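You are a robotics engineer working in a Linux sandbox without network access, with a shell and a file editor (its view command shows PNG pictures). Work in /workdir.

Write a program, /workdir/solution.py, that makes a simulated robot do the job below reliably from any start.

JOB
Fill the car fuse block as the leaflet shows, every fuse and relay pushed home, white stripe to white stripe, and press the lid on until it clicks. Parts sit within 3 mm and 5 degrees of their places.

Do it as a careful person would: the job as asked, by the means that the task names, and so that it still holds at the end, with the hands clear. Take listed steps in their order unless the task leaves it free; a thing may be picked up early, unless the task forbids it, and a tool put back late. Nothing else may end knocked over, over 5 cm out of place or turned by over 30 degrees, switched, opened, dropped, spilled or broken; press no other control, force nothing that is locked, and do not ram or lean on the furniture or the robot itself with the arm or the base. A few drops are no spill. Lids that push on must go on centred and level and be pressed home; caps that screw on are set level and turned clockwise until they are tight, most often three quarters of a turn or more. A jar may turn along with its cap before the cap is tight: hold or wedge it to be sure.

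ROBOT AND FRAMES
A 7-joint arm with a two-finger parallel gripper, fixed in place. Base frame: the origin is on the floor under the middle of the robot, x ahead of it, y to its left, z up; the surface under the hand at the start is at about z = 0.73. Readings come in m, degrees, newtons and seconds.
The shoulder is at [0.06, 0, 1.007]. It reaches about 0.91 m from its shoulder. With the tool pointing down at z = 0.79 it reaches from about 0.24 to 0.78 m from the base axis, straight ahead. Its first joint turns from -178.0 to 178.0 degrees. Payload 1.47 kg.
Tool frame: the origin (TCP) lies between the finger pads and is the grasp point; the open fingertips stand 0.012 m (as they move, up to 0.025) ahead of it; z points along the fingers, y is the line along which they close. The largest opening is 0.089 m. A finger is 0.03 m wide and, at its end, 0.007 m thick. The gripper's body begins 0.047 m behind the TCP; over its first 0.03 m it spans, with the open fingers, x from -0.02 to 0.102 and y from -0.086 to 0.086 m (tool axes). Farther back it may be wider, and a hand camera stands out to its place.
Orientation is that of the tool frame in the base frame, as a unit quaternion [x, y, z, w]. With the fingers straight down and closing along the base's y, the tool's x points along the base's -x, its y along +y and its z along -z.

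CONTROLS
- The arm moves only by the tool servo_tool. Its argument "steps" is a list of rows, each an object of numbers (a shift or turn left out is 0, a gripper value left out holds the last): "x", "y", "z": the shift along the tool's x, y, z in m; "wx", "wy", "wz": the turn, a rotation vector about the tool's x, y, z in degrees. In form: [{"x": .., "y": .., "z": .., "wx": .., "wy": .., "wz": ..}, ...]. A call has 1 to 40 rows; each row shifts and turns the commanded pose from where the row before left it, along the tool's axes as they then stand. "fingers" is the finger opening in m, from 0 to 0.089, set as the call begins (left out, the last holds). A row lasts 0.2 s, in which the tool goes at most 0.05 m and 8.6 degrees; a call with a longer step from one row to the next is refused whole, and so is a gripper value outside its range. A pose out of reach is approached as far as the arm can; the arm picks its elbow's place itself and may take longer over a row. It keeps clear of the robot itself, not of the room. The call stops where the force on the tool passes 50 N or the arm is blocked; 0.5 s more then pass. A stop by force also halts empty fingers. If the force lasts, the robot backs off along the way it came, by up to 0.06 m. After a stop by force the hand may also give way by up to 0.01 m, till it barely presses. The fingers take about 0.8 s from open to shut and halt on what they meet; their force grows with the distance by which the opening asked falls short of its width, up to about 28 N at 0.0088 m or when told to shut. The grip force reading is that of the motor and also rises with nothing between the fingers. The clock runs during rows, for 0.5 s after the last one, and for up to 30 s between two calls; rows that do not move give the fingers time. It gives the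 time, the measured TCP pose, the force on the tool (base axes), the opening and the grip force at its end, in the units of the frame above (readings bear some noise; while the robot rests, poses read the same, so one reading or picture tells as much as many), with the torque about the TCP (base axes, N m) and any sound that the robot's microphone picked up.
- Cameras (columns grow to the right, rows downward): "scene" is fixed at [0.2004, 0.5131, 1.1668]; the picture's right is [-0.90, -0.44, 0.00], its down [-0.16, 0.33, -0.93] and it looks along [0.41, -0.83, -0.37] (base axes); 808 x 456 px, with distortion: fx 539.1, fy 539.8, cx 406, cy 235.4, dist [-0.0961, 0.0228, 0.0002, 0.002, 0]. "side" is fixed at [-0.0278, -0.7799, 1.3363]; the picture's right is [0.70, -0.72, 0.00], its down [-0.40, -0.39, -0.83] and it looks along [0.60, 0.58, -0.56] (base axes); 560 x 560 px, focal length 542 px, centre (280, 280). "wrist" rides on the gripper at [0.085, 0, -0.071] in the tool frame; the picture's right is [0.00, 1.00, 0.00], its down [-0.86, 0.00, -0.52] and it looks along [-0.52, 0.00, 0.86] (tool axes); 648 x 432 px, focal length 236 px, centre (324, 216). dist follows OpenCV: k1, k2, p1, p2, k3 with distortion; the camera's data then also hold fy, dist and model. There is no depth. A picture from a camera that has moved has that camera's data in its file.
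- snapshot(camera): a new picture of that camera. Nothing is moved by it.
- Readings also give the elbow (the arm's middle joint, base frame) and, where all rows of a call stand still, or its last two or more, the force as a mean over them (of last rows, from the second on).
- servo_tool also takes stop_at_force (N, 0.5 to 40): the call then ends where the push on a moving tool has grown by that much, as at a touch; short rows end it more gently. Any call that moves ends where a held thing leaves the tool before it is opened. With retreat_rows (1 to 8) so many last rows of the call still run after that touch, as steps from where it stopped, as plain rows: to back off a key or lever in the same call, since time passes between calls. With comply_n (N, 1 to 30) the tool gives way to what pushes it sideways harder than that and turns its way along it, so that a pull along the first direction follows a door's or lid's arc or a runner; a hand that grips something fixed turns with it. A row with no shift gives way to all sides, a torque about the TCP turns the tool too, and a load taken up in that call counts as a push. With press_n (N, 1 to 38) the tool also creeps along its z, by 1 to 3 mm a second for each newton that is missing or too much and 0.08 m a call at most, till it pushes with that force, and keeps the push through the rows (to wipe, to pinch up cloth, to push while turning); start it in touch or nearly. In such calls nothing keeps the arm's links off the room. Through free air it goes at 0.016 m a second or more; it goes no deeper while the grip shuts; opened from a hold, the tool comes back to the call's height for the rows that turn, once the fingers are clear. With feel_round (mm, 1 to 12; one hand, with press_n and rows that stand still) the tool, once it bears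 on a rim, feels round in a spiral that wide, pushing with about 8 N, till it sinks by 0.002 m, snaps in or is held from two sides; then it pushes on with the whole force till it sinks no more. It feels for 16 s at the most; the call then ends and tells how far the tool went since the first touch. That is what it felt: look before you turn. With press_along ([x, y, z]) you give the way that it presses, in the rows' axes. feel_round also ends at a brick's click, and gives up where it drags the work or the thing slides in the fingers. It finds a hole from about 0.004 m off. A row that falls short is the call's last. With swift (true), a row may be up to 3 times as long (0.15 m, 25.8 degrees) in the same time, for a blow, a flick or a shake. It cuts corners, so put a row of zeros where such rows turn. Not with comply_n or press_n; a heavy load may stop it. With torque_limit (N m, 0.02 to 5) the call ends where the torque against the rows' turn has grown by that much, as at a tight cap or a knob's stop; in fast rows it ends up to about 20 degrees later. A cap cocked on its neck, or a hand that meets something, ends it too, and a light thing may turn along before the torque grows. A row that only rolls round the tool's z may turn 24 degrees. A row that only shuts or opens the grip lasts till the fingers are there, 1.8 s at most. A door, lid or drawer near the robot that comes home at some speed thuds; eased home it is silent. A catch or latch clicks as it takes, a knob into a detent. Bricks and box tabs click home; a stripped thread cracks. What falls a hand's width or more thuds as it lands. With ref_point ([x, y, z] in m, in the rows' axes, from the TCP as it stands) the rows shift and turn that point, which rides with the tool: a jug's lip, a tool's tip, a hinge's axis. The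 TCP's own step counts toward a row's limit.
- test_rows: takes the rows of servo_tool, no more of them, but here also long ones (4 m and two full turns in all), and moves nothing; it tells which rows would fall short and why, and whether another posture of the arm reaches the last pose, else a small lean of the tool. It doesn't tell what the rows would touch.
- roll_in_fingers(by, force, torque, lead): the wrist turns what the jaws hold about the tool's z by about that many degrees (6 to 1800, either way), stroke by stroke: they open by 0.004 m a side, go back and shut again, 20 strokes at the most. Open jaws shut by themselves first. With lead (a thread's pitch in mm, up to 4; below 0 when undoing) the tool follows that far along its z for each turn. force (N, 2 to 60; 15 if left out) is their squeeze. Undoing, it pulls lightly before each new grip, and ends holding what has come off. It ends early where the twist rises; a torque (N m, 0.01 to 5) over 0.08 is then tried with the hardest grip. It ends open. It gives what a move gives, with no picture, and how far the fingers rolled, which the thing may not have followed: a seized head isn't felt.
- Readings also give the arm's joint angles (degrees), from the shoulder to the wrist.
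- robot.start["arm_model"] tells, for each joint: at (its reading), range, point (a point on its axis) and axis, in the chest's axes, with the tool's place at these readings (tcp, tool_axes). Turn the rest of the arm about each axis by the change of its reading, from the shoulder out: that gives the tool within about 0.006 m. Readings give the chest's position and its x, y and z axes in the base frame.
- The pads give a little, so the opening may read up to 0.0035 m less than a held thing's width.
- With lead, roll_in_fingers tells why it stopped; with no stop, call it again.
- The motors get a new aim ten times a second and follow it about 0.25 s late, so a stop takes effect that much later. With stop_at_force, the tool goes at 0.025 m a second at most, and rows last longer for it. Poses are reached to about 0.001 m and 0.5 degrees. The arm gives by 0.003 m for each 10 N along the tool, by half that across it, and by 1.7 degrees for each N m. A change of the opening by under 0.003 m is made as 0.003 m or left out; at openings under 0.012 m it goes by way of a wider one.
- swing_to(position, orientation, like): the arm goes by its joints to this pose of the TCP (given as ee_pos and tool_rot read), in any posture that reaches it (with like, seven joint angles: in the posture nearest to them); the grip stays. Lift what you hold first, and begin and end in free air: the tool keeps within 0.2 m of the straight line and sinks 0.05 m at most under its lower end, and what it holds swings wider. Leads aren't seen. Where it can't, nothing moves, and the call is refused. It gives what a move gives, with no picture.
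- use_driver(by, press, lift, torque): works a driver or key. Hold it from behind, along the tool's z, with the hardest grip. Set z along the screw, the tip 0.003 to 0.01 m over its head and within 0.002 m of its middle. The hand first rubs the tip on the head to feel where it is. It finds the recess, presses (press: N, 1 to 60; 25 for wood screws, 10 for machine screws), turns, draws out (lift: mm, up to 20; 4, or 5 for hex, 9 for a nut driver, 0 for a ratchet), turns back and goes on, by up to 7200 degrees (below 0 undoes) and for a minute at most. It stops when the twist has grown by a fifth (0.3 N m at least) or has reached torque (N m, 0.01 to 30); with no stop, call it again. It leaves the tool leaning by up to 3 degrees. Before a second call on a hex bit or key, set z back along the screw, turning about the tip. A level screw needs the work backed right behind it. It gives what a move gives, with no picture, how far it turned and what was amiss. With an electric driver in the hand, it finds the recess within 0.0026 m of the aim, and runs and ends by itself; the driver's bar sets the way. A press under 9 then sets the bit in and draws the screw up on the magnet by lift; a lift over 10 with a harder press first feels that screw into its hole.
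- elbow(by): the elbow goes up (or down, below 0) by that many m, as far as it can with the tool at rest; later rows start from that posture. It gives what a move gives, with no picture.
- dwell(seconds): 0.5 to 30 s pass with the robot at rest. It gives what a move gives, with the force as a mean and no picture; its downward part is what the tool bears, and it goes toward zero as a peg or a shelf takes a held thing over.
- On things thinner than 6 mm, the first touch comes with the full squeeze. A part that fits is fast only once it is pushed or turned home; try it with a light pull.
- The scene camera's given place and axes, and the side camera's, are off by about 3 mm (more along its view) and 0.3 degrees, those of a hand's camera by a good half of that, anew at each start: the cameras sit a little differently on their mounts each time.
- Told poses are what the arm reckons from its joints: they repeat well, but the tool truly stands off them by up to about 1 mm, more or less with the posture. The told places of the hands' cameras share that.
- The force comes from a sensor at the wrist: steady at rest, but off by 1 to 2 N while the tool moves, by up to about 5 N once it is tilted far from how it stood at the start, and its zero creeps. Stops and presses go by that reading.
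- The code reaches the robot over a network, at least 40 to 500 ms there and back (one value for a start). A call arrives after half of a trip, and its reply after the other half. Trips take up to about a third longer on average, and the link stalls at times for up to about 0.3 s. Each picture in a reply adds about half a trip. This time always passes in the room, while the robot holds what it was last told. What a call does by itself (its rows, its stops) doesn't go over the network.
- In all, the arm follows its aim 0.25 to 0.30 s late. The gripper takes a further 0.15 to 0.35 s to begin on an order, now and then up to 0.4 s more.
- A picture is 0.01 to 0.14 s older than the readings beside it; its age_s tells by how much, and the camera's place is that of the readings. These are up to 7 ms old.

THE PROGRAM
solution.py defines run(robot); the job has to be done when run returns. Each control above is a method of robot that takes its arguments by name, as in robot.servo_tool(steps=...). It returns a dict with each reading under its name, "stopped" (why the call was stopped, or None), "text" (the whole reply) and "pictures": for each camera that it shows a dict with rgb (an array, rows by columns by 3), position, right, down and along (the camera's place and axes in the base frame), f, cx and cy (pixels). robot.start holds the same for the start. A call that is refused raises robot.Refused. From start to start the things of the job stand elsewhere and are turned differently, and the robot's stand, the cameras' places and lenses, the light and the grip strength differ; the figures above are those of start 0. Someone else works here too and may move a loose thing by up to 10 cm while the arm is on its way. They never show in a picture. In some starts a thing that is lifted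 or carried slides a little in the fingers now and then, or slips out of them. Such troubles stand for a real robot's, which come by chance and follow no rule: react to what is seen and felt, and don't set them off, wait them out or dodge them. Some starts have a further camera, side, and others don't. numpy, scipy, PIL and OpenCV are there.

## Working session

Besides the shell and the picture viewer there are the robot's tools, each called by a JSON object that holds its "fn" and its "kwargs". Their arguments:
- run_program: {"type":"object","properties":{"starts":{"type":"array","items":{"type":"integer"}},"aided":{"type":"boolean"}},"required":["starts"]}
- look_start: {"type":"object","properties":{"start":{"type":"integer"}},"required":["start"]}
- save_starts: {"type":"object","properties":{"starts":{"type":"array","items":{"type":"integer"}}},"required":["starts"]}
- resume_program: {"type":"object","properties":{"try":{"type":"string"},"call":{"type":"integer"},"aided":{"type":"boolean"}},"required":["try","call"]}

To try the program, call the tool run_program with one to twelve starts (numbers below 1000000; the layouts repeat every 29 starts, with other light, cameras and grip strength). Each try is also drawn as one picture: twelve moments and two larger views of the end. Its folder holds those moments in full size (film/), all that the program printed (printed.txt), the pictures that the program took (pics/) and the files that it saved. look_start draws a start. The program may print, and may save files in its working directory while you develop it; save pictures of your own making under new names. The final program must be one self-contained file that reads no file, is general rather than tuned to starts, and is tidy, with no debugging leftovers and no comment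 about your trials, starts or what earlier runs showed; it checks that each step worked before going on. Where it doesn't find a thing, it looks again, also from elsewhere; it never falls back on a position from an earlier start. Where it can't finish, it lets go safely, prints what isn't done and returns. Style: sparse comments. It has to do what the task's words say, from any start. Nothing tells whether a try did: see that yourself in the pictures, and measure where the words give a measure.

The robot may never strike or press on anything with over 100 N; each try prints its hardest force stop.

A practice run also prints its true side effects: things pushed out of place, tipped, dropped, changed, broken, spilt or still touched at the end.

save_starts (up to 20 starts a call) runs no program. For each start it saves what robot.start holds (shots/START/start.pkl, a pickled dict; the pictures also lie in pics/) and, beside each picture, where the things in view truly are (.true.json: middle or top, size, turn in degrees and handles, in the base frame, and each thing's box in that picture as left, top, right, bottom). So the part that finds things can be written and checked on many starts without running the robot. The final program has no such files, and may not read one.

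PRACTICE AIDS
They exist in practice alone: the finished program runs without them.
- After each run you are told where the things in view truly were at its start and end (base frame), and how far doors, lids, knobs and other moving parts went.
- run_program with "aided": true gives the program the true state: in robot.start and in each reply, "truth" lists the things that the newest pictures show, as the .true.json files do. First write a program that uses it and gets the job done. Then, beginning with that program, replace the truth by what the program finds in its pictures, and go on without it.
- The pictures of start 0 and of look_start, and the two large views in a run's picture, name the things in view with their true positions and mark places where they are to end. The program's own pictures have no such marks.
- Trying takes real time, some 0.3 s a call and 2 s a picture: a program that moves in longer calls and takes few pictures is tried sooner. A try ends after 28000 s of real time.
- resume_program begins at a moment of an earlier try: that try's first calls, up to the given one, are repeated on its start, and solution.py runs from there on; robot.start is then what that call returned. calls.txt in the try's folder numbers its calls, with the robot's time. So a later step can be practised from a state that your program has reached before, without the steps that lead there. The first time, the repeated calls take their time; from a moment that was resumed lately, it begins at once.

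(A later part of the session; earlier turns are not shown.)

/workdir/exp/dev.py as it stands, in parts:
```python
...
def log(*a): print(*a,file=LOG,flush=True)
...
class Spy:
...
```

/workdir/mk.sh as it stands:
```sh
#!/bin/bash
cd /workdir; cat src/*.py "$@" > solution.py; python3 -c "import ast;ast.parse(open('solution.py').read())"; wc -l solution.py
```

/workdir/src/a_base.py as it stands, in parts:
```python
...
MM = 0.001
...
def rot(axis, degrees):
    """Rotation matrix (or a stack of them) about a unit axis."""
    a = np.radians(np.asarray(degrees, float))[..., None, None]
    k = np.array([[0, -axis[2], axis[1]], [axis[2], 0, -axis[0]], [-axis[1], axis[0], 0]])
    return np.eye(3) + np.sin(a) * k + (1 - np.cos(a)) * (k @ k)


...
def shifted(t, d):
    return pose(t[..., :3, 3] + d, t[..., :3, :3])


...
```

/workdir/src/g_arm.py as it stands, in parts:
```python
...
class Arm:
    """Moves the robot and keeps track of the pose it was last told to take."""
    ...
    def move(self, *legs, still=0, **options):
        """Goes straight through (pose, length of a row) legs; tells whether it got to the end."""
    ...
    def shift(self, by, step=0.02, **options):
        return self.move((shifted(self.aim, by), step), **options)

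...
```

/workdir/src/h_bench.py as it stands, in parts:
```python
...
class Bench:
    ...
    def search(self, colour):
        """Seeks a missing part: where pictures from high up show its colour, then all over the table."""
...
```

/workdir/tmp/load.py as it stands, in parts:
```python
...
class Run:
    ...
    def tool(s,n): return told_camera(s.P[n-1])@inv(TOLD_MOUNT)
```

{"fn": "run_program", "kwargs": {"starts": [19,21,22,23,24,25,26,27], "aided": true}}

```text
start 19: the program ran to its end; ended at 2301 s after 1128 calls; force stops 0; side effects: none; picture: runs/036_start19/film.png
truly, at the start (base frame, m): car fuse block middle [0.347, 0.568, 0.75], turned 107.0 degrees; green maxi fuse middle [0.089, 0.715, 0.743], turned 1.0 degrees; red maxi fuse middle [0.001, 0.71, 0.734], turned -15.0 degrees; yellow maxi fuse middle [0.244, 0.752, 0.734], turned -150.0 degrees; orange maxi fuse middle [0.16, 0.599, 0.743], turned -81.0 degrees; yellow maxi fuse middle [0.186, 0.777, 0.738], turned -85.0 degrees; orange maxi fuse middle [0.19, 0.651, 0.743], turned -127.0 degrees; blue maxi fuse middle [0.081, 0.602, 0.743], turned 75.0 degrees; green maxi fuse middle [0.133, 0.533, 0.738], turned -103.0 degrees; grey cube relay middle [0.077, 0.787, 0.744], turned 89.0 degrees; black cube relay middle [0.039, 0.526, 0.744], turned 180.0 degrees; black cube relay middle [-0.012, 0.765, 0.744], turned 109.0 degrees; purple cube relay middle [-0.007, 0.613, 0.744], turned -109.0 degrees; fuse block lid middle [0.568, 0.574, 0.758], turned -11.0 degrees
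truly, at the end (base frame, m): car fuse block middle [0.347, 0.568, 0.75], turned 107.0 degrees; green maxi fuse middle [0.365, 0.639, 0.775], turned 107.0 degrees; red maxi fuse middle [0.358, 0.549, 0.775], turned 107.0 degrees; yellow maxi fuse middle [0.346, 0.589, 0.775], turned 107.0 degrees; orange maxi fuse middle [0.39, 0.559, 0.774], turned 107.0 degrees; yellow maxi fuse middle [0.402, 0.518, 0.775], turned -73.0 degrees; orange maxi fuse middle [0.334, 0.629, 0.775], turned 107.0 degrees; blue maxi fuse middle [0.103, 0.606, 0.756], turned 90.0 degrees; green maxi fuse middle [0.37, 0.509, 0.775], turned 107.0 degrees; grey cube relay middle [0.331, 0.497, 0.777], turned -73.0 degrees; black cube relay middle [0.319, 0.537, 0.777], turned -73.0 degrees; black cube relay middle [0.307, 0.577, 0.777], turned -73.0 degrees; purple cube relay middle [0.294, 0.618, 0.777], turned -73.0 degrees; fuse block lid middle [0.568, 0.574, 0.758], turned -11.0 degrees; fuse and relay board middle [0.103, 0.658, 0.742], turned 0.0 degrees; fuse block leaflet middle [0.304, 0.927, 0.863], turned 3.0 degrees
HALTED {'the part slipped out': 1, 'things have moved': 1, 'the fingertips missed the part': 21}

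start 21: the program ran to its end; ended at 2277 s after 1178 calls; force stops 2, the hardest at 63 N; side effects: none; picture: runs/036_start21/film.png
truly, at the start (base frame, m): car fuse block middle [0.301, 0.582, 0.75], turned 73.0 degrees; green maxi fuse middle [-0.008, 0.74, 0.758], turned 125.0 degrees; red maxi fuse middle [0.063, 0.715, 0.743], turned 1.0 degrees; yellow maxi fuse middle [0.035, 0.662, 0.743], turned -77.0 degrees; orange maxi fuse middle [0.028, 0.537, 0.738], turned -126.0 degrees; yellow maxi fuse middle [0.034, 0.601, 0.743], turned -98.0 degrees; orange maxi fuse middle [0.086, 0.656, 0.743], turned -102.0 degrees; blue maxi fuse middle [-0.066, 0.542, 0.734], turned -158.0 degrees; green maxi fuse middle [0.162, 0.525, 0.734], turned -115.0 degrees; grey cube relay middle [0.08, 0.538, 0.75], turned -90.0 degrees; black cube relay middle [-0.055, 0.73, 0.744], turned 97.0 degrees; black cube relay middle [0.165, 0.78, 0.744], turned -104.0 degrees; purple cube relay middle [0.149, 0.67, 0.75], turned 0.0 degrees; fuse block lid middle [0.506, 0.703, 0.758], turned -67.0 degrees; fuse and relay board middle [0.052, 0.657, 0.742], turned 0.0 degrees
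truly, at the end (base frame, m): car fuse block middle [0.301, 0.582, 0.75], turned 73.0 degrees; green maxi fuse middle [0.287, 0.52, 0.775], turned 73.0 degrees; red maxi fuse middle [0.3, 0.56, 0.775], turned 73.0 degrees; yellow maxi fuse middle [0.312, 0.6, 0.775], turned -107.0 degrees; orange maxi fuse middle [0.324, 0.641, 0.775], turned 73.0 degrees; yellow maxi fuse middle [0.319, 0.51, 0.775], turned 73.0 degrees; orange maxi fuse middle [0.331, 0.551, 0.775], turned -107.0 degrees; blue maxi fuse middle [0.343, 0.591, 0.775], turned 73.0 degrees; green maxi fuse middle [0.355, 0.631, 0.775], turned 73.0 degrees; grey cube relay middle [0.248, 0.532, 0.777], turned -107.0 degrees; black cube relay middle [0.26, 0.572, 0.777], turned -107.0 degrees; black cube relay middle [0.273, 0.612, 0.777], turned -107.0 degrees; purple cube relay middle [0.285, 0.653, 0.777], turned -107.0 degrees; fuse block lid middle [0.301, 0.582, 0.79], turned 73.0 degrees; fuse and relay board middle [0.046, 0.651, 0.742], turned 0.0 degrees
{'the arm finds no way': 1, 'the part slipped out': 1, 'the part does not click home': 1, 'the block, board or lid is not to be seen': 7, 'things have moved': 1}

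start 22: the program ran to its end; ended at 1548 s after 879 calls; force stops 1, the hardest at 50 N; side effects: none; picture: runs/036_start22/film.png
truly, at the start (base frame, m): car fuse block middle [0.556, -0.223, 0.75], turned 171.0 degrees; green maxi fuse middle [0.622, -0.106, 0.738], turned 131.0 degrees; red maxi fuse middle [0.486, -0.064, 0.738], turned -180.0 degrees; yellow maxi fuse middle [0.579, 0.13, 0.734], turned -98.0 degrees; orange maxi fuse middle [0.605, -0.006, 0.743], turned 167.0 degrees; yellow maxi fuse middle [0.492, -0.026, 0.74], turned -121.0 degrees; orange maxi fuse middle [0.746, -0.129, 0.734], turned -103.0 degrees; blue maxi fuse middle [0.725, 0.005, 0.738], turned 113.0 degrees; green maxi fuse middle [0.667, -0.011, 0.743], turned -173.0 degrees; grey cube relay middle [0.652, 0.129, 0.744], turned 158.0 degrees; black cube relay middle [0.548, -0.007, 0.753], turned 104.0 degrees; black cube relay middle [0.691, 0.06, 0.761], turned 90.0 degrees; purple cube relay middle [0.542, -0.096, 0.751], turned -90.0 degrees; fuse block lid middle [0.498, -0.464, 0.758], turned -94.0 degrees; fuse and relay board middle [0.607, -0.002, 0.742], turned -90.0 degrees
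truly, at the end (base frame, m): car fuse block middle [0.556, -0.223, 0.75], turned 171.0 degrees; green maxi fuse middle [0.619, -0.228, 0.775], turned 171.0 degrees; red maxi fuse middle [0.577, -0.221, 0.775], turned -9.0 degrees; yellow maxi fuse middle [0.536, -0.214, 0.775], turned -9.0 degrees; orange maxi fuse middle [0.583, -0.189, 0.775], turned -9.0 degrees; yellow maxi fuse middle [0.624, -0.196, 0.775], turned -9.0 degrees; orange maxi fuse middle [0.494, -0.208, 0.775], turned -9.0 degrees; blue maxi fuse middle [0.541, -0.182, 0.775], turned -9.0 degrees; green maxi fuse middle [0.5, -0.175, 0.775], turned -9.0 degrees; grey cube relay middle [0.612, -0.269, 0.777], turned -9.0 degrees; black cube relay middle [0.571, -0.262, 0.777], turned -9.0 degrees; black cube relay middle [0.529, -0.255, 0.777], turned -9.0 degrees; purple cube relay middle [0.488, -0.248, 0.777], turned -9.0 degrees; fuse block lid middle [0.556, -0.223, 0.79], turned -9.0 degrees; fuse and relay board middle [0.606, -0.009, 0.742], turned -85.0 degrees; fuse block leaflet middle [0.903, -0.163, 0.863], turned -90.0 degrees
{'things have moved': 1, 'the part slipped out': 2, 'the fingers did not close on the part': 1}

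start 23: the program ran to its end; ended at 1491 s after 841 calls; force stops 0; side effects: none; picture: runs/036_start23/film.png
truly, at the start (base frame, m): car fuse block middle [0.396, 0.535, 0.75], turned 74.0 degrees; green maxi fuse middle [0.266, 0.699, 0.734], turned 120.0 degrees; red maxi fuse middle [0.211, 0.659, 0.743], turned 89.0 degrees; yellow maxi fuse middle [0.102, 0.743, 0.734], turned 8.0 degrees; orange maxi fuse middle [0.116, 0.635, 0.751], turned -90.0 degrees; yellow maxi fuse middle [0.086, 0.475, 0.734], turned 102.0 degrees; orange maxi fuse middle [0.255, 0.633, 0.734], turned 7.0 degrees; blue maxi fuse middle [0.178, 0.66, 0.743], turned -84.0 degrees; green maxi fuse middle [0.145, 0.726, 0.739], turned 103.0 degrees; grey cube relay middle [0.177, 0.476, 0.746], turned -137.0 degrees; black cube relay middle [0.034, 0.455, 0.748], turned -81.0 degrees; black cube relay middle [0.025, 0.559, 0.744], turned -117.0 degrees; purple cube relay middle [0.02, 0.7, 0.744], turned 160.0 degrees; fuse block lid middle [0.65, 0.62, 0.758], turned 96.0 degrees; fuse and relay board middle [0.152, 0.607, 0.742], turned 0.0 degrees
truly, at the end (base frame, m): car fuse block middle [0.396, 0.535, 0.75], turned 74.0 degrees; green maxi fuse middle [0.384, 0.473, 0.775], turned 74.0 degrees; red maxi fuse middle [0.395, 0.513, 0.775], turned 74.0 degrees; yellow maxi fuse middle [0.407, 0.553, 0.775], turned 74.0 degrees; orange maxi fuse middle [0.418, 0.594, 0.775], turned -106.0 degrees; yellow maxi fuse middle [0.415, 0.464, 0.775], turned 74.0 degrees; orange maxi fuse middle [0.427, 0.504, 0.775], turned 74.0 degrees; blue maxi fuse middle [0.438, 0.544, 0.775], turned 74.0 degrees; green maxi fuse middle [0.45, 0.585, 0.775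], turned -106.0 degrees; grey cube relay middle [0.344, 0.484, 0.777], turned -106.0 degrees; black cube relay middle [0.367, 0.565, 0.777], turned -106.0 degrees; black cube relay middle [0.356, 0.524, 0.777], turned -106.0 degrees; purple cube relay middle [0.379, 0.605, 0.777], turned -106.0 degrees; fuse block lid middle [0.396, 0.535, 0.79], turned 74.0 degrees; fuse and relay board middle [0.158, 0.563, 0.742], turned 8.0 degrees; fuse block leaflet middle [0.267, 0.914, 0.863], turned -1.0 degrees
{'the fingertips missed the part': 1}

start 24: the program ran to its end; ended at 1316 s after 736 calls; force stops 0; side effects: none; picture: runs/036_start24/film.png
truly, at the start (base frame, m): car fuse block middle [0.581, 0.235, 0.75], turned -148.0 degrees; green maxi fuse middle [0.453, 0.306, 0.734], turned 129.0 degrees; red maxi fuse middle [0.317, 0.514, 0.734], turned 62.0 degrees; yellow maxi fuse middle [0.319, 0.478, 0.734], turned -84.0 degrees; orange maxi fuse middle [0.554, 0.398, 0.734], turned 164.0 degrees; yellow maxi fuse middle [0.395, 0.496, 0.759], turned -132.0 degrees; orange maxi fuse middle [0.506, 0.506, 0.743], turned 49.0 degrees; blue maxi fuse middle [0.523, 0.371, 0.734], turned -57.0 degrees; green maxi fuse middle [0.487, 0.439, 0.743], turned -46.0 degrees; grey cube relay middle [0.442, 0.527, 0.761], turned 135.0 degrees; black cube relay middle [0.449, 0.6, 0.744], turned -58.0 degrees; black cube relay middle [0.482, 0.566, 0.761], turned 135.0 degrees; purple cube relay middle [0.406, 0.574, 0.744], turned 101.0 degrees; fuse block lid middle [0.866, 0.123, 0.758], turned 76.0 degrees
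truly, at the end (base frame, m): car fuse block middle [0.581, 0.235, 0.75], turned -148.0 degrees; green maxi fuse middle [0.507, 0.235, 0.775], turned -148.0 degrees; red maxi fuse middle [0.596, 0.251, 0.775], turned -148.0 degrees; yellow maxi fuse middle [0.614, 0.301, 0.775], turned 32.0 degrees; orange maxi fuse middle [0.578, 0.279, 0.775], turned 32.0 degrees; yellow maxi fuse middle [0.56, 0.229, 0.775], turned 32.0 degrees; orange maxi fuse middle [0.524, 0.207, 0.775], turned 32.0 degrees; blue maxi fuse middle [0.542, 0.257, 0.775], turned 32.0 degrees; green maxi fuse middle [0.631, 0.273, 0.775], turned -148.0 degrees; grey cube relay middle [0.653, 0.238, 0.777], turned 32.0 degrees; black cube relay middle [0.581, 0.194, 0.777], turned 32.0 degrees; black cube relay middle [0.617, 0.216, 0.777], turned 32.0 degrees; purple cube relay middle [0.546, 0.172, 0.777], turned 32.0 degrees; fuse block lid middle [0.581, 0.235, 0.79], turned 32.0 degrees; fuse and relay board middle [0.462, 0.47, 0.742], turned -47.0 degrees
{'the part was wedged': 1}

start 25: the program ran to its end; ended at 4000 s after 2596 calls; force stops 0; side effects: none; picture: runs/036_start25/film.png
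truly, at the start (base frame, m): car fuse block middle [0.546, -0.199, 0.75], turned 118.0 degrees; green maxi fuse middle [0.481, 0.004, 0.738], turned 40.0 degrees; red maxi fuse middle [0.704, -0.069, 0.734], turned 179.0 degrees; yellow maxi fuse middle [0.5, -0.053, 0.738], turned 120.0 degrees; orange maxi fuse middle [0.557, -0.062, 0.734], turned 173.0 degrees; yellow maxi fuse middle [0.663, 0.187, 0.734], turned -68.0 degrees; orange maxi fuse middle [0.736, 0.192, 0.734], turned -53.0 degrees; blue maxi fuse middle [0.728, 0.02, 0.738], turned -172.0 degrees; green maxi fuse middle [0.606, -0.033, 0.743], turned 100.0 degrees; grey cube relay middle [0.555, 0.051, 0.753], turned 0.0 degrees; black cube relay middle [0.693, 0.12, 0.761], turned 82.0 degrees; black cube relay middle [0.592, 0.177, 0.744], turned 130.0 degrees; purple cube relay middle [0.649, -0.064, 0.748], turned -110.0 degrees; fuse block lid middle [0.643, -0.433, 0.758], turned -103.0 degrees; fuse and relay board middle [0.607, 0.048, 0.742], turned -90.0 degrees
truly, at the end (base frame, m): car fuse block middle [0.546, -0.199, 0.75], turned 118.0 degrees; green maxi fuse middle [0.442, 0.021, 0.734], turned 90.0 degrees; red maxi fuse middle [0.475, -0.015, 0.734], turned -158.0 degrees; yellow maxi fuse middle [0.472, -0.057, 0.734], turned 104.0 degrees; orange maxi fuse middle [0.502, -0.088, 0.734], turned -140.0 degrees; yellow maxi fuse middle [0.537, 0.073, 0.734], turned 29.0 degrees; orange maxi fuse middle [0.574, 0.091, 0.734], turned 119.0 degrees; blue maxi fuse middle [0.527, 0.104, 0.734], turned 152.0 degrees; green maxi fuse middle [0.429, 0.084, 0.734], turned 79.0 degrees; grey cube relay middle [0.625, -0.014, 0.753], turned 45.0 degrees; black cube relay middle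 [0.703, 0.13, 0.761], turned 111.0 degrees; black cube relay middle [0.895, -0.05, 0.744], turned -179.0 degrees; purple cube relay middle [0.521, -0.067, 0.748], turned -50.0 degrees; fuse block lid middle [0.643, -0.433, 0.758], turned -103.0 degrees; fuse and relay board middle [0.661, 0.025, 0.742], turned -61.0 degrees
HALTED {'the part was wedged': 18}

start 26: the program ran to its end; ended at 1505 s after 824 calls; force stops 2, the hardest at 50 N; side effects: none; picture: runs/036_start26/film.png
truly, at the start (base frame, m): car fuse block middle [0.351, 0.556, 0.75], turned 97.0 degrees; green maxi fuse middle [0.105, 0.579, 0.758], turned -34.0 degrees; red maxi fuse middle [0.153, 0.488, 0.739], turned 80.0 degrees; yellow maxi fuse middle [0.037, 0.679, 0.734], turned -44.0 degrees; orange maxi fuse middle [0.167, 0.61, 0.743], turned -90.0 degrees; yellow maxi fuse middle [0.25, 0.727, 0.738], turned 8.0 degrees; orange maxi fuse middle [0.191, 0.727, 0.737], turned 173.0 degrees; blue maxi fuse middle [0.146, 0.658, 0.743], turned -101.0 degrees; green maxi fuse middle [0.252, 0.595, 0.738], turned -149.0 degrees; grey cube relay middle [0.026, 0.578, 0.744], turned 170.0 degrees; black cube relay middle [0.047, 0.725, 0.744], turned -180.0 degrees; black cube relay middle [0.252, 0.673, 0.75], turned 25.0 degrees; purple cube relay middle [0.223, 0.485, 0.75], turned -113.0 degrees; fuse block lid middle [0.582, 0.589, 0.758], turned 26.0 degrees
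truly, at the end (base frame, m): car fuse block middle [0.351, 0.556, 0.75], turned 97.0 degrees; green maxi fuse middle [0.364, 0.494, 0.775], turned -83.0 degrees; red maxi fuse middle [0.359, 0.535, 0.776], turned 97.0 degrees; yellow maxi fuse middle [0.354, 0.577, 0.775], turned -83.0 degrees; orange maxi fuse middle [0.392, 0.539, 0.775], turned -83.0 degrees; yellow maxi fuse middle [0.397, 0.498, 0.775], turned 97.0 degrees; orange maxi fuse middle [0.348, 0.619, 0.775], turned -83.0 degrees; blue maxi fuse middle [0.386, 0.581, 0.775], turned -83.0 degrees; green maxi fuse middle [0.381, 0.623, 0.774], turned 97.0 degrees; grey cube relay middle [0.323, 0.489, 0.777], turned -83.0 degrees; black cube relay middle [0.313, 0.572, 0.777], turned -83.0 degrees; black cube relay middle [0.318, 0.53, 0.777], turned -83.0 degrees; purple cube relay middle [0.308, 0.614, 0.777], turned -83.0 degrees; fuse block lid middle [0.351, 0.556, 0.79], turned 97.0 degrees; fuse and relay board middle [0.15, 0.595, 0.742], turned -3.0 degrees; fuse block leaflet middle [0.264, 0.913, 0.863], turned 3.0 degrees
{'things have moved': 3, 'the fingers did not close on the part': 1, 'the part does not go in': 1}

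start 27: the program ran to its end; ended at 2476 s after 1638 calls; force stops 0; side effects: none; picture: runs/036_start27/film.png
truly, at the start (base frame, m): car fuse block middle [0.645, 0.242, 0.75], turned -132.0 degrees; green maxi fuse middle [0.508, 0.494, 0.743], turned 47.0 degrees; red maxi fuse middle [0.476, 0.325, 0.738], turned -75.0 degrees; yellow maxi fuse middle [0.473, 0.632, 0.734], turned -62.0 degrees; orange maxi fuse middle [0.326, 0.471, 0.734], turned -148.0 degrees; yellow maxi fuse middle [0.43, 0.413, 0.743], turned -146.0 degrees; orange maxi fuse middle [0.359, 0.503, 0.734], turned -128.0 degrees; blue maxi fuse middle [0.589, 0.43, 0.734], turned -136.0 degrees; green maxi fuse middle [0.531, 0.368, 0.734], turned -138.0 degrees; grey cube relay middle [0.398, 0.364, 0.746], turned -146.0 degrees; black cube relay middle [0.359, 0.399, 0.744], turned -129.0 degrees; black cube relay middle [0.391, 0.566, 0.744], turned -169.0 degrees; purple cube relay middle [0.54, 0.577, 0.744], turned -84.0 degrees; fuse block lid middle [0.836, 0.116, 0.758], turned 134.0 degrees; fuse and relay board middle [0.466, 0.463, 0.742], turned -45.0 degrees
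truly, at the end (base frame, m): car fuse block middle [0.645, 0.242, 0.75], turned -132.0 degrees; green maxi fuse middle [0.574, 0.221, 0.775], turned 48.0 degrees; red maxi fuse middle [0.655, 0.261, 0.775], turned 48.0 degrees; yellow maxi fuse middle [0.627, 0.229, 0.775], turned -132.0 degrees; orange maxi fuse middle [0.599, 0.198, 0.775], turned -132.0 degrees; yellow maxi fuse middle [0.659, 0.314, 0.775], turned 48.0 degrees; orange maxi fuse middle [0.631, 0.283, 0.775], turned -132.0 degrees; blue maxi fuse middle [0.602, 0.252, 0.775], turned -132.0 degrees; green maxi fuse middle [0.683, 0.292, 0.775], turned -132.0 degrees; grey cube relay middle [0.714, 0.264, 0.777], turned 48.0 degrees; black cube relay middle [0.657, 0.202, 0.777], turned 47.0 degrees; black cube relay middle [0.686, 0.233, 0.777], turned 48.0 degrees; purple cube relay middle [0.629, 0.171, 0.777], turned 48.0 degrees; fuse block lid middle [0.641, 0.245, 0.794], turned 48.0 degrees; fuse and relay board middle [0.46, 0.464, 0.742], turned -45.0 degrees; fuse block leaflet middle [0.792, 0.589, 0.863], turned -46.0 degrees
Not fitted: lid (the part does not click home).
{'the part does not click home': 21, 'the block, board or lid is not to be seen': 1}
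```

```bash
cd /workdir; tmp/S 036 50 | cut -c1-600; tmp/G 036_start27 "MOVE|SNAG|LOCATE" 130 | tail -75 | head -24
```

```text
036_start19: moves  29 drag 9 rest 11 seat 7 slot 4 stand  feel 4 swings 11 recounts 32 locates 2
272:the part slipped out;492:things have moved;778:the fingertips missed the part;792:the fingertips missed the part;808:the fingertips missed the part;822:the fingertips missed the part;838:the fingertips missed the part;852:the fingertips missed the part;868:the fingertips missed the part;898:the fingertips missed the part;912:the fingertips missed the part;943:the fingertips missed the part;957:the fingertips missed the part;986:the fingertips missed the part;1001:the fingertips missed the part;1093:the fingertips missed the part;1107:the fingertips missed the part;1121:the fingertips misse
036_start21: moves  9 drag 8 rest 15 seat 7 slot 4 stand  feel 6 swings 4 recounts 14 locates 8
5:the arm finds no way;129: 203.7 bear<push_home [248. 532.4 819.4] F [ 0;431:the part slipped out;477: 846.2 drag<perform {'stop_at_force': 15} [ 41;961:the part does not click home;990:the block, board or lid is not to be seen;1012:the block, board or lid is not to be seen;1034:the block, board or lid is not to be seen;1056:the block, board or lid is not to be seen;1082:the block, board or lid is not to be seen;1104:the block, board or lid is not to be seen;1126:the block, board or lid is not to be seen;1167:things have moved;
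036_start22: moves  5 drag 7 rest 14 seat 10 slot 3 stand  feel 4 swings 6 recounts 11 locates 3
442:things have moved;522:the part slipped out;668:the part slipped out;811:the fingers did not close on the part;832: 1338.0 drag<perform {'stop_at_force': 15} [65;
036_start23: moves  7 drag 7 rest 13 seat 7 slot 4 stand  feel 6 swings 5 recounts 9 locates 5
737:the fingertips missed the part;
036_start24: moves  6 rest 14 seat 8 slot 2 stand  feel 4 swings 3 recounts 6 locates 4
252:the part was wedged;
036_start25: moves  18 seat  feel 0 swings 14 recounts 216 locates 20
49:the part was wedged;160:the part was wedged;241:the part was wedged;311:the part was wedged;380:the part was wedged;537:the part was wedged;720:the part was wedged;790:the part was wedged;880:the part was wedged;995:the part was wedged;1099:the part was wedged;1168:the part was wedged;1230:the part was wedged;1306:the part was wedged;1479:the part was wedged;1757:the part was wedged;1923:the part was wedged;2083:the part was wedged;
036_start26: moves  3 drag 7 rest 15 seat 8 slot 4 stand  feel 8 swings 4 recounts 11 locates 3
209: 336.9 bear<push_home [312.8 571.5 819.4] F [-;275: 441.6 bear<push_home [318.2 530.8 819.5] F [0;334:things have moved;377:things have moved;691:the fingers did not close on the part;747:the part does not go in;840:things have moved;
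036_start27: moves  18 push 5 rest 15 seat 8 slot 4 stand  feel 5 swings 1 recounts 21 locates 25
780:the part does not click home;816:the part does not click home;845:the block, board or lid is not to be seen;875:the part does not click home;912:the part does not click home;948:the part does not click home;984:the part does not click home;1021:the part does not click home;1102:the part does not click home;1138:the part does not click home;1184:the part does not click home;1221:the part does not click home;1257:the part does not click home;1337:the part does not click home;1384:the part does not click home;1420:the part does not click home;1457:the part does not click home;1493:the part do
570:MOVE seat 0.11 <blue [440.5 444. 758.7] t0 y135> lean 0,0 w9 g0.06 -> [601.4 252.4 770. ]
597:MOVE rest 3.47 <green [502.1 495.8 742.8] t87 y46> lean 3,0 w34 g0.57 -> [268. 542.2 734.6]
613:MOVE slot 1.70 <green [266.4 537.9 734.6] t90 y-21> lean 60,-30 w29 g0.37 -> [438.2 367.4 754.1]
636:MOVE seat 0.11 <green [438.2 367.4 758.7] t0 y-46> lean 0,0 w9 g0.06 -> [573.3 221.3 770. ]
663:MOVE rest 4.03 <yellow [422.7 416.9 742.8] t87 y-147> lean 3,0 w34 g1.08 -> [268. 542.2 734.6]
686:MOVE slot 1.72 <yellow [268.4 545.3 733.8] t87 y-9> lean 57,-30 w29 g0.44 -> [438.2 367.4 754.1]
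707:MOVE seat 0.11 <yellow [438. 365.5 758.7] t0 y-45> lean 0,0 w9 g0.06 -> [657.8 314.7 770. ]
737:LOCATE <lid [834.8 116.3 758.1] t0 y134> [0.5 -0.3 0.1][0. 0. 179.9]
738:MOVE seat 1.31 <lid [834.8 116.3 758.1] t0 y134> lean 20,20 w50 g0.14 -> [643.1 243. 763. ]
780:SNAG the part does not click home
799:LOCATE <lid [641.6 245.1 794.2] t3 y48> [0.1 -1.8 -0.1][-3.2 0.7 -0.1]
800:MOVE push <lid [641.6 245.1 794.2] t3 y48>
816:SNAG the part does not click home
845:SNAG the block, board or lid is not to be seen
857:LOCATE <lid [640.9 245.8 793.1] t4 y48> [0.1 0.7 -1. ][-0.7 -0.1 0.1]
858:MOVE push <lid [640.9 245.8 793.1] t4 y48>
875:SNAG the part does not click home
894:LOCATE <lid [640.7 245.7 793.2] t4 y48> [-0.2 0. 0. ][-0. 0.1 0. ]
895:MOVE push <lid [640.7 245.7 793.2] t4 y48>
912:SNAG the part does not click home
931:LOCATE <lid [640.7 246.1 793. ] t4 y48> [0.2 0.2 -0.1][-0.1 -0.1 0.1]
932:MOVE push <lid [640.7 246.1 793. ] t4 y48>
948:SNAG the part does not click home
967:LOCATE <lid [640.7 246.1 793.2] t4 y48> [0. 0. 0.2][0.1 -0. -0.1]
```

```bash
cd /workdir && tmp/L 036_start27 724 782 210; grep -n "tracked <block\|LOCATE <block" runs/036_start27/log.txt | cut -c1-150 | head -20
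```

```text
 short 10.3
 1107.3 bear<enter [657.8 314.2 811.1] F [0.6 1.3 3.4] w 8.4 
 1108.4 bear<enter [657.5 314.3 807.9] F [2.4 1.4 3.8] w 8.4 
 1109.5 bear<enter [657.6 314.1 806.8] F [-1.4 0.7 8.1] w 8.4 
 1110.5 bear<enter [657.3 314. 805.7] F [ 0. 0.5 12.1] w 8.4 
 1111.6 bear<enter [657.1 313.9 802.2] F [ 3. 2.1 11. ] w 8.4 heard: snap
 1112.7 bear<enter [657.2 313.9 802.1] F [-0.6 -1.2 -0.1] w 8.4 
 1114.5 fingers<release {f: 0.0149} [657.8 314.7 802.6] F [-0.5 0.1 -0.1] w 14.4 
 1116.2 withdraw<release [657.1 315.1 850.8] F [-0.6 0.6 0.1] w 14.4 
 1119.6 travel<face {f: 0.0889} [782.6 31.4 895.6] F [-0.2 0.6 0.1] w 88.8 [-11 59 28 45 -16 73 -52]
 pic 91 look<look_round
 1124.3 travel<face {f: 0.0889} [759.3 184.5 896.3] F [-0.3 0.6 0.3] w 88.8 [ 13 56 9 44 -17 74 63]
 pic 92 look<look_round
LOCATE <lid [834.8 116.3 758.1] t0 y134> [ 0.5 -0.3 0.1][ 0. 0. 179.9]
MOVE seat 1.31 <lid [834.8 116.3 758.1] t0 y134> lean 20,20 w50 g0.14 -> [643.1 243. 763. ]
 1129.0 travel<approach {f: 0.0889} [836.1 118. 842.4] F [-0.3 0.5 0.3] w 88.8 [ -2 72 28 32 -16 61 -35]
 pic 93 look<approach
 1132.3 lower<take {sf: 3, f: 0.056} [836.5 118.6 797.9] F [ 0. 0.3 -0.2] w 55.9 
 short 0.0
 1134.3 fingers<take {f: 0.0} [836.5 118.6 798.2] F [-0.3 0.3 0.2] w 49.9 
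 1136.2 take<perform [836.3 118.2 842.5] F [-0.1 0.7 -1.8] w 49.9 
 1140.3 travel<carry [644.2 242.9 882.9] F [-0.8 0.8 -1.1] w 49.9 [ 24 31 4 91 -26 53 85]
 pic 94 look<carry
 held <lid [643.6 243.6 843.7] t0 y48> [('fuse block lid', [0.643, 0.244, 0.843], 48.0, 0, [0.814, 0.871])]
 1143.5 lower<enter {sf: 3} [644.2 243.1 845.3] F [-0.5 0.5 -1.3] w 49.9 
 short 0.0
 pic 95 look<enter
 held <lid [643.6 243.8 806. ] t0 y48> [('fuse block lid', [0.643, 0.245, 0.805], 48.0, 0, [0.777, 0.834])]
 1144.6 enter<perform [644.3 241.9 845.2] F [-0.5 0.5 -1.3] w 49.9 
 1146.0 lower<enter {sf: 3} [643.7 242.3 839. ] F [-0.7 0.5 -1.2] w 49.9 stopped in row 4 
 short 8.7
 1147.0 bear<enter [643.2 242.1 838.1] F [0.3 1.5 3.2] w 49.9 
 1148.1 bear<enter [643.3 242.1 838.1] F [-2.8 0.2 9.7] w 49.9 
 1149.2 bear<enter [641.5 243.4 835.1] F [3.3 3.4 8.2] w 49.9 
 1150.2 bear<enter [641.8 243.9 834.1] F [-2.9 -0.2 15.4] w 49.9 
 1151.1 bear<enter [641.6 243.9 833.7] F [ 2.4 3. 14.9] w 49.9 
 1152.0 bear<enter [641.6 243.9 833.7] F [-5.1 -2.1 22. ] w 49.9 
 1154.0 bear<enter [642.8 244. 834.4] F [-1.4 -0.1 2.4] w 49.9 
 1156.1 fingers<release {f: 0.056} [642.9 244.2 833.6] F [-0.7 0.7 0.8] w 56.4 
 1157.6 withdraw<release [642. 244. 854.1] F [-0.5 0.4 -0.1] w 56.4 
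 1159.5 travel<push_home {f: 0.0889} [643.5 243.6 874.2] F [-0.5 0.6 0.2] w 88.3 [13 37 12 81 -7 62 69]
 1161.6 fingers<push_home {f: 0.0} [643.5 243.9 873. ] F [-0.4 0.7 0.4] w 0.0 
 1164.2 lower<push_home {sf: 3} [643.5 243.3 847.3] F [-0.9 0.6 0.7] w 0.0 stopped in row 10 
 short 4.0
 1165.3 bear<push_home [643.3 243.5 847.3] F [0.4 1.1 5. ] w 0.0 
 1166.3 bear<push_home [643.2 243.5 847.2] F [-0.9 0.5 10.1] w 0.0 
 1167.4 bear<push_home [643.1 243.5 847.2] F [-1.4 0.8 15. ] w 0.0 
 1168.5 bear<push_home [642.5 243.7 846.2] F [-1.9 0.7 19.9] w 0.0 
 1169.6 bear<push_home [642.3 243.6 846.2] F [ 0.4 1.2 23.6] w 0.0 
 1170.9 bear<push_home [642.2 243.6 846.2] F [-0.8 0.1 28.8] w 0.0 
 1171.9 bear<push_home [642.1 243.5 846.1] F [-1. 1.5 33. ] w 0.0 
 1173.0 bear<push_home [642.1 243.6 846.4] F [-0.7 0.4 38.5] w 0.0 
 1174.1 bear<push_home [642. 243.6 846.4] F [-0.6 0.8 41.9] w 0.0 
 1175.5 bear<push_home [642.8 242.7 847.3] F [-0.9 -0.2 3.1] w 0.0 stopped in row 1: the arm was blocked; the commanded pose is 
 1176.3 bear<push_home [642.8 242.7 847.3] F [-1.9 -0.8 5.2] w 0.0 
 1177.8 withdraw<push_home [641.9 243.6 865.7] F [-0.5 0.5 0.1] w 0.0 
SNAG the part does not click home
 1179.3 withdraw<recover [641.4 242.3 886.1] F [-0.5 0.6 0.1] w 0.0 
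 1182.0 travel<face {f: 0.0889} [642.4 224.9 850.7] F [-0.6 0.6 0.1] w 88.8 [ 25 40 -2 78 -8 65 119]
16:LOCATE <block [643.1 243.  750. ] t0 y-132> [0.  1.2 0. ][ 0.   0.  -0.1]
```

```bash
cd /workdir; tmp/L 036_start21 918 962 200
```

```text
LOCATE <lid [489.5 361.9 757. ] t0 y-50> [ 1.2 -1.5 0. ][ -0. -0. -179.6]
MOVE seat 0.13 <lid [489.5 361.9 757. ] t0 y-50> lean 0,0 w12 g0.05 -> [301.8 582.4 763. ]
 1808.8 travel<approach {f: 0.0889} [490.8 364.5 836.2] F [0.6 0. 0.2] w 88.5 [ 51 26 -12 104 7 49 84]
 pic 143 look<approach
 1811.9 lower<take {sf: 3, f: 0.018} [490.8 364. 795.4] F [0.3 0.2 0.2] w 17.7 
 short 0.0
 1813.3 fingers<take {f: 0.0} [491.1 364.3 795.4] F [ 0.2 -0.1 0.4] w 12.0 
 1815.2 take<perform [490.9 365.2 840.3] F [ 0.5 0.1 -1.5] w 12.0 
 1820.6 travel<carry [302.4 584.9 890.4] F [ 0.4 0.1 -1.3] w 12.0 [57 36 14 79 -9 65 0]
 pic 144 look<carry
 held <lid [302.5 585. 852. ] t0 y73> [('fuse block lid', [0.303, 0.586, 0.853], 73.0, 1, [0.824, 0.882])]
 1824.1 lower<enter {sf: 3} [302.9 585. 844.2] F [ 0.8 0.2 -1.2] w 12.0 
 short 0.0
 pic 145 look<enter
 held <lid [302.9 584.9 806.1] t0 y73> [('fuse block lid', [0.303, 0.586, 0.807], 73.0, 1, [0.778, 0.836])]
 1825.1 enter<perform [301.3 582.1 845.2] F [ 0.4 0. -1.3] w 12.0 
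 1826.9 lower<enter {sf: 3} [301.6 582.4 834.7] F [0.3 0.5 1.3] w 12.0 stopped in row 6 
 short 5.3
 1828.0 bear<enter [301.5 582.2 834.6] F [0.7 2.4 5. ] w 12.0 
 1829.0 bear<enter [301.3 582.4 833.3] F [1.5 3.4 7.9] w 12.0 
 1830.0 bear<enter [301.7 583.2 831.2] F [ 0.7 1.4 11. ] w 12.0 
 1831.1 bear<enter [301.7 583.2 830.9] F [-0.2 -0.5 16.5] w 12.0 
 1832.2 bear<enter [301.6 583.1 830.8] F [ 1.5 1.5 18.1] w 12.0 
 1833.0 bear<enter [301.6 583. 830.8] F [ 0.3 0.6 20.9] w 12.0 
 1834.2 bear<enter [302.6 585.3 830.8] F [0.5 0. 0.6] w 12.0 
 1835.5 fingers<release {f: 0.018} [302.6 585.4 830.6] F [0.3 0.2 0.1] w 17.7 
 1836.9 withdraw<release [302.7 585.6 851.2] F [0.3 0. 0. ] w 17.7 
 1839.2 travel<push_home {f: 0.0889} [302.4 585.2 873.4] F [ 0.4 -0.2 0.1] w 88.8 [ 56 37 14 80 -10 63 0]
 1841.2 fingers<push_home {f: 0.0} [302.4 585.1 873.3] F [ 0.5 -0.1 -0.1] w 0.0 
 1843.6 lower<push_home {sf: 3} [302.4 585.1 846.8] F [0.2 0.2 1.1] w 0.0 stopped in row 9 
 short 3.5
 1844.7 bear<push_home [302.4 585. 846.8] F [-0.2 0.2 5.3] w 0.0 
 1845.7 bear<push_home [302.3 584.9 846.8] F [1.1 0.9 9.1] w 0.0 
 1846.8 bear<push_home [302.3 584.8 846.9] F [ 0.6 0.6 15.1] w 0.0 
 1847.8 bear<push_home [302.3 584.7 846.9] F [ 0.3 1. 19.7] w 0.0 
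 1848.8 bear<push_home [302.2 584.7 846.9] F [ 0.4 -0.1 24.9] w 0.0 
 1849.9 bear<push_home [302.3 584.6 847. ] F [ 0.9 1.2 28.9] w 0.0 
 1850.9 bear<push_home [302.3 584.6 847. ] F [-0.6 -0.5 34.5] w 0.0 
 1852.0 bear<push_home [302.2 584.5 847. ] F [ 0.2 -0.9 40.2] w 0.0 
 1853.0 bear<push_home [302.1 584.4 847.1] F [ 1.5 2.2 43. ] w 0.0 
 1854.3 bear<push_home [302.6 585.2 847.3] F [ 0.3 -0.7 2.2] w 0.0 stopped in row 1: the arm was blocked; the commanded pose is 
 1855.2 bear<push_home [302.8 585.4 847.3] F [0.9 0.7 2.3] w 0.0 
 1856.6 withdraw<push_home [302.4 585.4 866.2] F [ 0.6 -0.1 0. ] w 0.0 
SNAG the part does not click home
 1858.1 withdraw<recover [301.9 585.2 886.8] F [ 0.5 -0.1 -0.3] w 0.0 
```

```bash
cd /workdir && tmp/G 036_start21 "MOVE|SNAG|LOCATE|held <lid|tracked <bl" 200 | tail -22; tmp/L 036_start21 470 480 200
```

```text
919:MOVE seat 0.13 <lid [489.5 361.9 757. ] t0 y-50> lean 0,0 w12 g0.05 -> [301.8 582.4 763. ]
928: held <lid [302.5 585. 852. ] t0 y73> [('fuse block lid', [0.303, 0.586, 0.853], 73.0, 1, [0.824, 0.882])]
932: held <lid [302.9 584.9 806.1] t0 y73> [('fuse block lid', [0.303, 0.586, 0.807], 73.0, 1, [0.778, 0.836])]
961:SNAG the part does not click home
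990:SNAG the block, board or lid is not to be seen
1012:SNAG the block, board or lid is not to be seen
1034:SNAG the block, board or lid is not to be seen
1056:SNAG the block, board or lid is not to be seen
1082:SNAG the block, board or lid is not to be seen
1104:SNAG the block, board or lid is not to be seen
1126:SNAG the block, board or lid is not to be seen
1138:LOCATE <lid [302.3 586.3 792.4] t3 y73> [1.4 0.3 -0. ][0.2 3.2 -0.2]
1139:MOVE rest 2.63 <lid [302.3 586.3 792.4] t3 y73> lean -3,0 w12 g0.05 -> [489.1 360. 729. ]
1148: held <lid [487.9 361.5 802.6] t0 y40> [('fuse block lid', [0.487, 0.36, 0.803], 40.0, 0, [0.775, 0.831])]
1157:LOCATE <lid [486. 361. 757.] t0 y40> [-1.7 2.8 0. ][0. 0. 0.1]
1158:MOVE seat 0.13 <lid [486. 361. 757.] t0 y40> lean 0,0 w12 g0.05 -> [301.8 582.4 763. ]
1165:LOCATE <lid [545. 392.1 757. ] t0 y41> [65.2 -14.2 0. ][0. 0. 0.5]
1167:SNAG things have moved
1173:LOCATE <lid [545.1 392.6 757. ] t0 y-139> [0.4 0.3 0. ][0. 0. 180.]
1174:MOVE seat 0.13 <lid [545.1 392.6 757. ] t0 y-139> lean 0,0 w12 g0.05 -> [301.8 582.4 763. ]
1183: held <lid [300.4 584.9 852.6] t0 y-107> [('fuse block lid', [0.3, 0.584, 0.854], 73.0, 0, [0.825, 0.882])]
1187: held <lid [300.9 584.7 806.6] t0 y-107> [('fuse block lid', [0.301, 0.584, 0.808], 73.0, 0, [0.779, 0.836])]
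RECOUNT [420.1 429. 735.8] old [<orange [424. 433.7 733.4] t90 y-40>] new [<orange [426.7 438.9 732.7] t87 y-28>] missing []
MOVE drag 4.34 <yellow [ 33. 655.6 741.7] t87 y-77> lean 0,0 w0 g0.00 -> [ 52. 652.7 741.5]
 838.8 travel<approach {f: 0.0889} [ 27.4 651.3 836.7] F [ 0.4 0. -0. ] w 88.5 [92 43 0 75 0 60 80]
 pic 71 look<approach
 843.4 lower<drag {sf: 3, f: 0.0} [ 28. 652.3 772. ] F [0.2 0.3 0.8] w 0.0 stopped in row 14 
 short 1.3
 844.3 drag<perform [ 28.2 652.1 771.9] F [-0.1 -0.4 2.9] w 0.0 
 846.2 drag<perform {sf: 15} [ 41.6 650.1 771.8] F [-0.4 0.6 3.8] w 0.0 stopped in row 5: the force on the tool passed its limit at 
 848.1 withdraw<drag [ 43.4 649.6 848.3] F [ 0.2 -0.3 -0.4] w 0.0 
 850.0 travel<face {f: 0.0889} [ 61.2 645.3 850.4] F [ 0.4 -0.2 0.1] w 88.8 [ 99 45 -9 70 -2 68 116]
 pic 72 look<look_round
```

```bash
cd /workdir && cat > tmp/lids.py <<'EOF'
import glob,re,sys
for f in sorted(glob.glob('/workdir/runs/*/log.txt')):
    if f.split('/')[3]<sys.argv[1]: continue
    L=open(f).read().split('\n')
    for i,l in enumerate(L):
        if l.startswith('MOVE seat') and '<lid' in l:
            out=[re.search(r'lean \S+ w\d+',l).group()]
            for m in L[i+10:i+70]:
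                if m.startswith(('MOVE','SNAG')): out.append(m[:30]); break
                if 'short' in m and 'test' not in m: out.append(m.strip())
                if 'bear<' in m or 'enter<' in m and 'feel' in m:
                    z=re.search(r'(\S+)\s*\] F',m).group(1); fz=re.search(r'(\S+)\s*\] w',m).group(1)
                    out.append(f"{float(z)%100:.1f}:{float(fz):.0f}"+('SNAP' if 'heard' in m else '')+('FEEL' if 'feel' in m else ''))
            print(f.split('/')[3],' '.join(out)[:230])
EOF
python3 tmp/lids.py 029; grep -n "1143\.\|1144\." runs/036_start27/calls.txt | cut -c1-100; grep -n "1824\.\|1825\." runs/036_start21/calls.txt | cut -c1-100
```

```text
029_start10 lean 10,10 w50 short 0.0 short 6.9 35.7:6 35.6:14 35.5:18 35.4:21 35.2:-0 28.4:7FEEL short -0.1 43.1:8 43.0:16 42.9:24 42.3:28SNAP 42.4:3
029_start11 lean 0,0 w12 short 0.0 short 5.0 31.3:-2 29.1:1 28.8:6 28.6:13 28.3:15 28.3:17 28.9:1
029_start2 lean 0,0 w12 short 0.0 short 6.8 35.3:3 29.0:-0 28.9:7 28.9:12 28.8:16 28.8:19 28.9:1 short 0.3 43.6:6 43.5:14 43.5:17 43.4:22 43.3:27 42.7:30SNAP 42.9:3
029_start4 lean 10,10 w50 short 0.0 short 1.0 29.4:5 29.3:11 29.2:16 29.1:18 29.1:19 29.3:0 short 0.6 43.7:9 43.7:13 43.6:19 43.6:24 42.4:29SNAP 42.6:1
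029_start5 lean 0,0 w12 short 1.1 short 16.3 41.1:-1 40.2:3 39.0:7 38.9:11 38.8:16 38.8:19 39.1:-0 short -1.5 41.8:4 41.5:8 41.5:14 41.4:19 41.1:24 40.4:27SNAP 40.4:-1
029_start7 lean 0,0 w12 short 0.0 short 1.0 30.6:3 30.3:8 29.7:14 29.0:16SNAP 29.0:-0
029_start8 lean 10,10 w12 short 0.0 short 8.1 33.8:-1 31.6:2 31.4:9 31.4:16 31.3:21 31.5:0 short -1.4 41.8:6 41.7:14 41.7:20 41.1:26 40.5:32SNAP 40.5:1
032_start13 lean 10,10 w12 short 0.0 short -0.4 31.0:6 31.0:11 29.8:16SNAP 29.8:0
032_start14 lean -10,-10 w12 short 0.0 short 9.6 36.5:-0 34.7:2 34.4:8 34.4:11 34.3:17 34.3:19 34.2:20 34.5:0 short 0.4 43.7:5 43.6:10 43.6:14 43.6:19 43.4:24 42.8:27 42.4:30SNAP 42.9:1
032_start15 lean -20,-20 w12 short 0.0 short 7.1 40.7:6 40.7:12 40.7:19 40.7:-0 32.6:9SNAPFEEL
032_start16 lean 0,0 w12 short 0.0 short 3.1 29.7:0 29.2:6 29.1:14 28.8:16 28.0:17SNAP 28.0:-2
032_start17 lean 0,0 w12 short 0.0 short 1.6 30.1:6 30.0:10 29.7:16 29.7:18 28.8:19SNAP 28.8:-1
035_start4 lean 0,0 w12 short 0.0 short 7.5 35.8:3 29.9:1 29.8:7 29.8:12 29.7:18 29.7:20 29.9:0 short 0.8 43.9:5 43.8:10 43.8:15 43.7:23 43.0:27 42.6:31SNAP 43.0:2
036_start21 lean 0,0 w12 short 0.0 short 5.3 34.6:5 33.3:8 31.2:11 30.9:16 30.8:18 30.8:21 30.8:1 short 3.5 46.8:5 46.8:9 46.9:15 46.9:20 46.9:25 47.0:29 47.0:34 47.0:40 47.1:43 47.3:2 47.3:2 SNAG the part does not click h
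036_start21 lean 0,0 w12 MOVE seat 0.13 <lid [545.1 392
036_start21 lean 0,0 w12 short 0.0 short -2.0 28.6:5 28.5:11 28.2:16 28.1:18 27.5:20SNAP 27.5:0
036_start22 lean 0,0 w12 short 0.0 short 9.4 35.3:1 32.5:2 32.0:10 32.0:16 32.0:18 32.2:21 32.4:2 short 0.5 43.7:8 43.7:13 43.7:19 43.5:27 42.4:30SNAP 42.8:2
036_start23 lean 0,0 w12 short 0.0 short 6.8 34.9:3 33.8:8 29.2:7 29.1:13 29.1:16 29.0:18 29.3:-0 short 0.3 43.5:5 43.5:9 43.4:15 43.4:21 42.8:25 42.5:27SNAP 42.7:1
036_start24 lean 0,0 w12 short 0.0 short 0.0 29.6:6 29.5:11 29.0:15 28.5:17SNAP 28.5:1
036_start26 lean 20,20 w12 short 0.0 short 6.5 40.9:5 40.9:11 40.9:16 40.9:20 41.2:-0 32.7:8SNAPFEEL
036_start27 lean 20,20 w50 short 0.0 short 8.7 38.1:3 38.1:10 35.1:8 34.1:15 33.7:15 33.7:22 34.4:2 short 4.0 47.3:5 47.2:10 47.2:15 46.2:20 46.2:24 46.2:29 46.1:33 46.4:38 46.4:42 47.3:3 47.3:5 SNAG the part does not click h
036_start27 lean 0,0 w12 short 0.0 short 7.3 35.4:5 33.7:7 33.5:12 33.5:18 33.4:18 33.1:20 33.7:0 short 4.0 47.2:6 47.3:10 47.2:16 46.4:19 46.3:25 46.4:29 46.4:34 46.4:40 46.5:43 46.4:46 46.6:1 SNAG the part does not click h
036_start27 lean 0,0 w12 short 0.0 short 7.1 36.0:3 33.8:7 33.8:11 33.7:17 33.5:19 33.8:0 short 4.4 47.2:4 47.1:10 47.1:14 46.5:18 46.4:25 46.5:29 46.5:34 46.4:41 46.5:42 46.5:44 47.8:4 SNAG the part does not click h
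656:656 1143.5 s servo_tool
657:657 1143.6 s snapshot
658:658 1144.6 s servo_tool
848:848 1824.1 s servo_tool
849:849 1824.2 s snapshot
850:850 1825.1 s servo_tool
```

```bash
cd /workdir && cat > exp/e10.py <<'EOF'

def run(robot):
    arm=Arm(Spy(robot)); T=arm.aim; R=rot(Z,73)
    print({k:v for k,v in robot.start.items() if k not in('pictures','text','arm_model','truth')}.keys())
    arm.move(still=3); print(arm.state['text'][:900]); F0,M0=arm.force,np.array(arm.state['moment'])
    for dx,dy in [(0,0),(-1,0),(-2,0),(-3,0),(-4,0),(2,0),(-1.5,1),(-1.5,2),(-1.5,-1),(-1.5,-2),(-1.5,-3),(2,3)]:
        top=shifted(T,R@[dx*MM,dy*MM,-.004]); arm.move((top,.004),still=1)
        arm.move((shifted(top,-.012*Z),.0015),stop_at_force=3); z0=arm.tool[2,3]
        out=[]
        for k in range(2):
            arm.shift(-.0015*Z,still=2); F=arm.force-F0; M=np.array(arm.state['moment'])-M0
            out+=['z %.1f'%(arm.tool[2,3]*1000),R.T@F,'M',R.T@M*1000,'cop',(R.T@np.cross(Z,M))[:2]/F[2]*1000]
        print(dx,dy,'%.1f'%(z0*1000),*out)
        arm.move((top,.004))
    robot.snapshot(camera='wrist')
EOF
./mk.sh exp/dev.py exp/e10.py
```

```text
1875 solution.py
```

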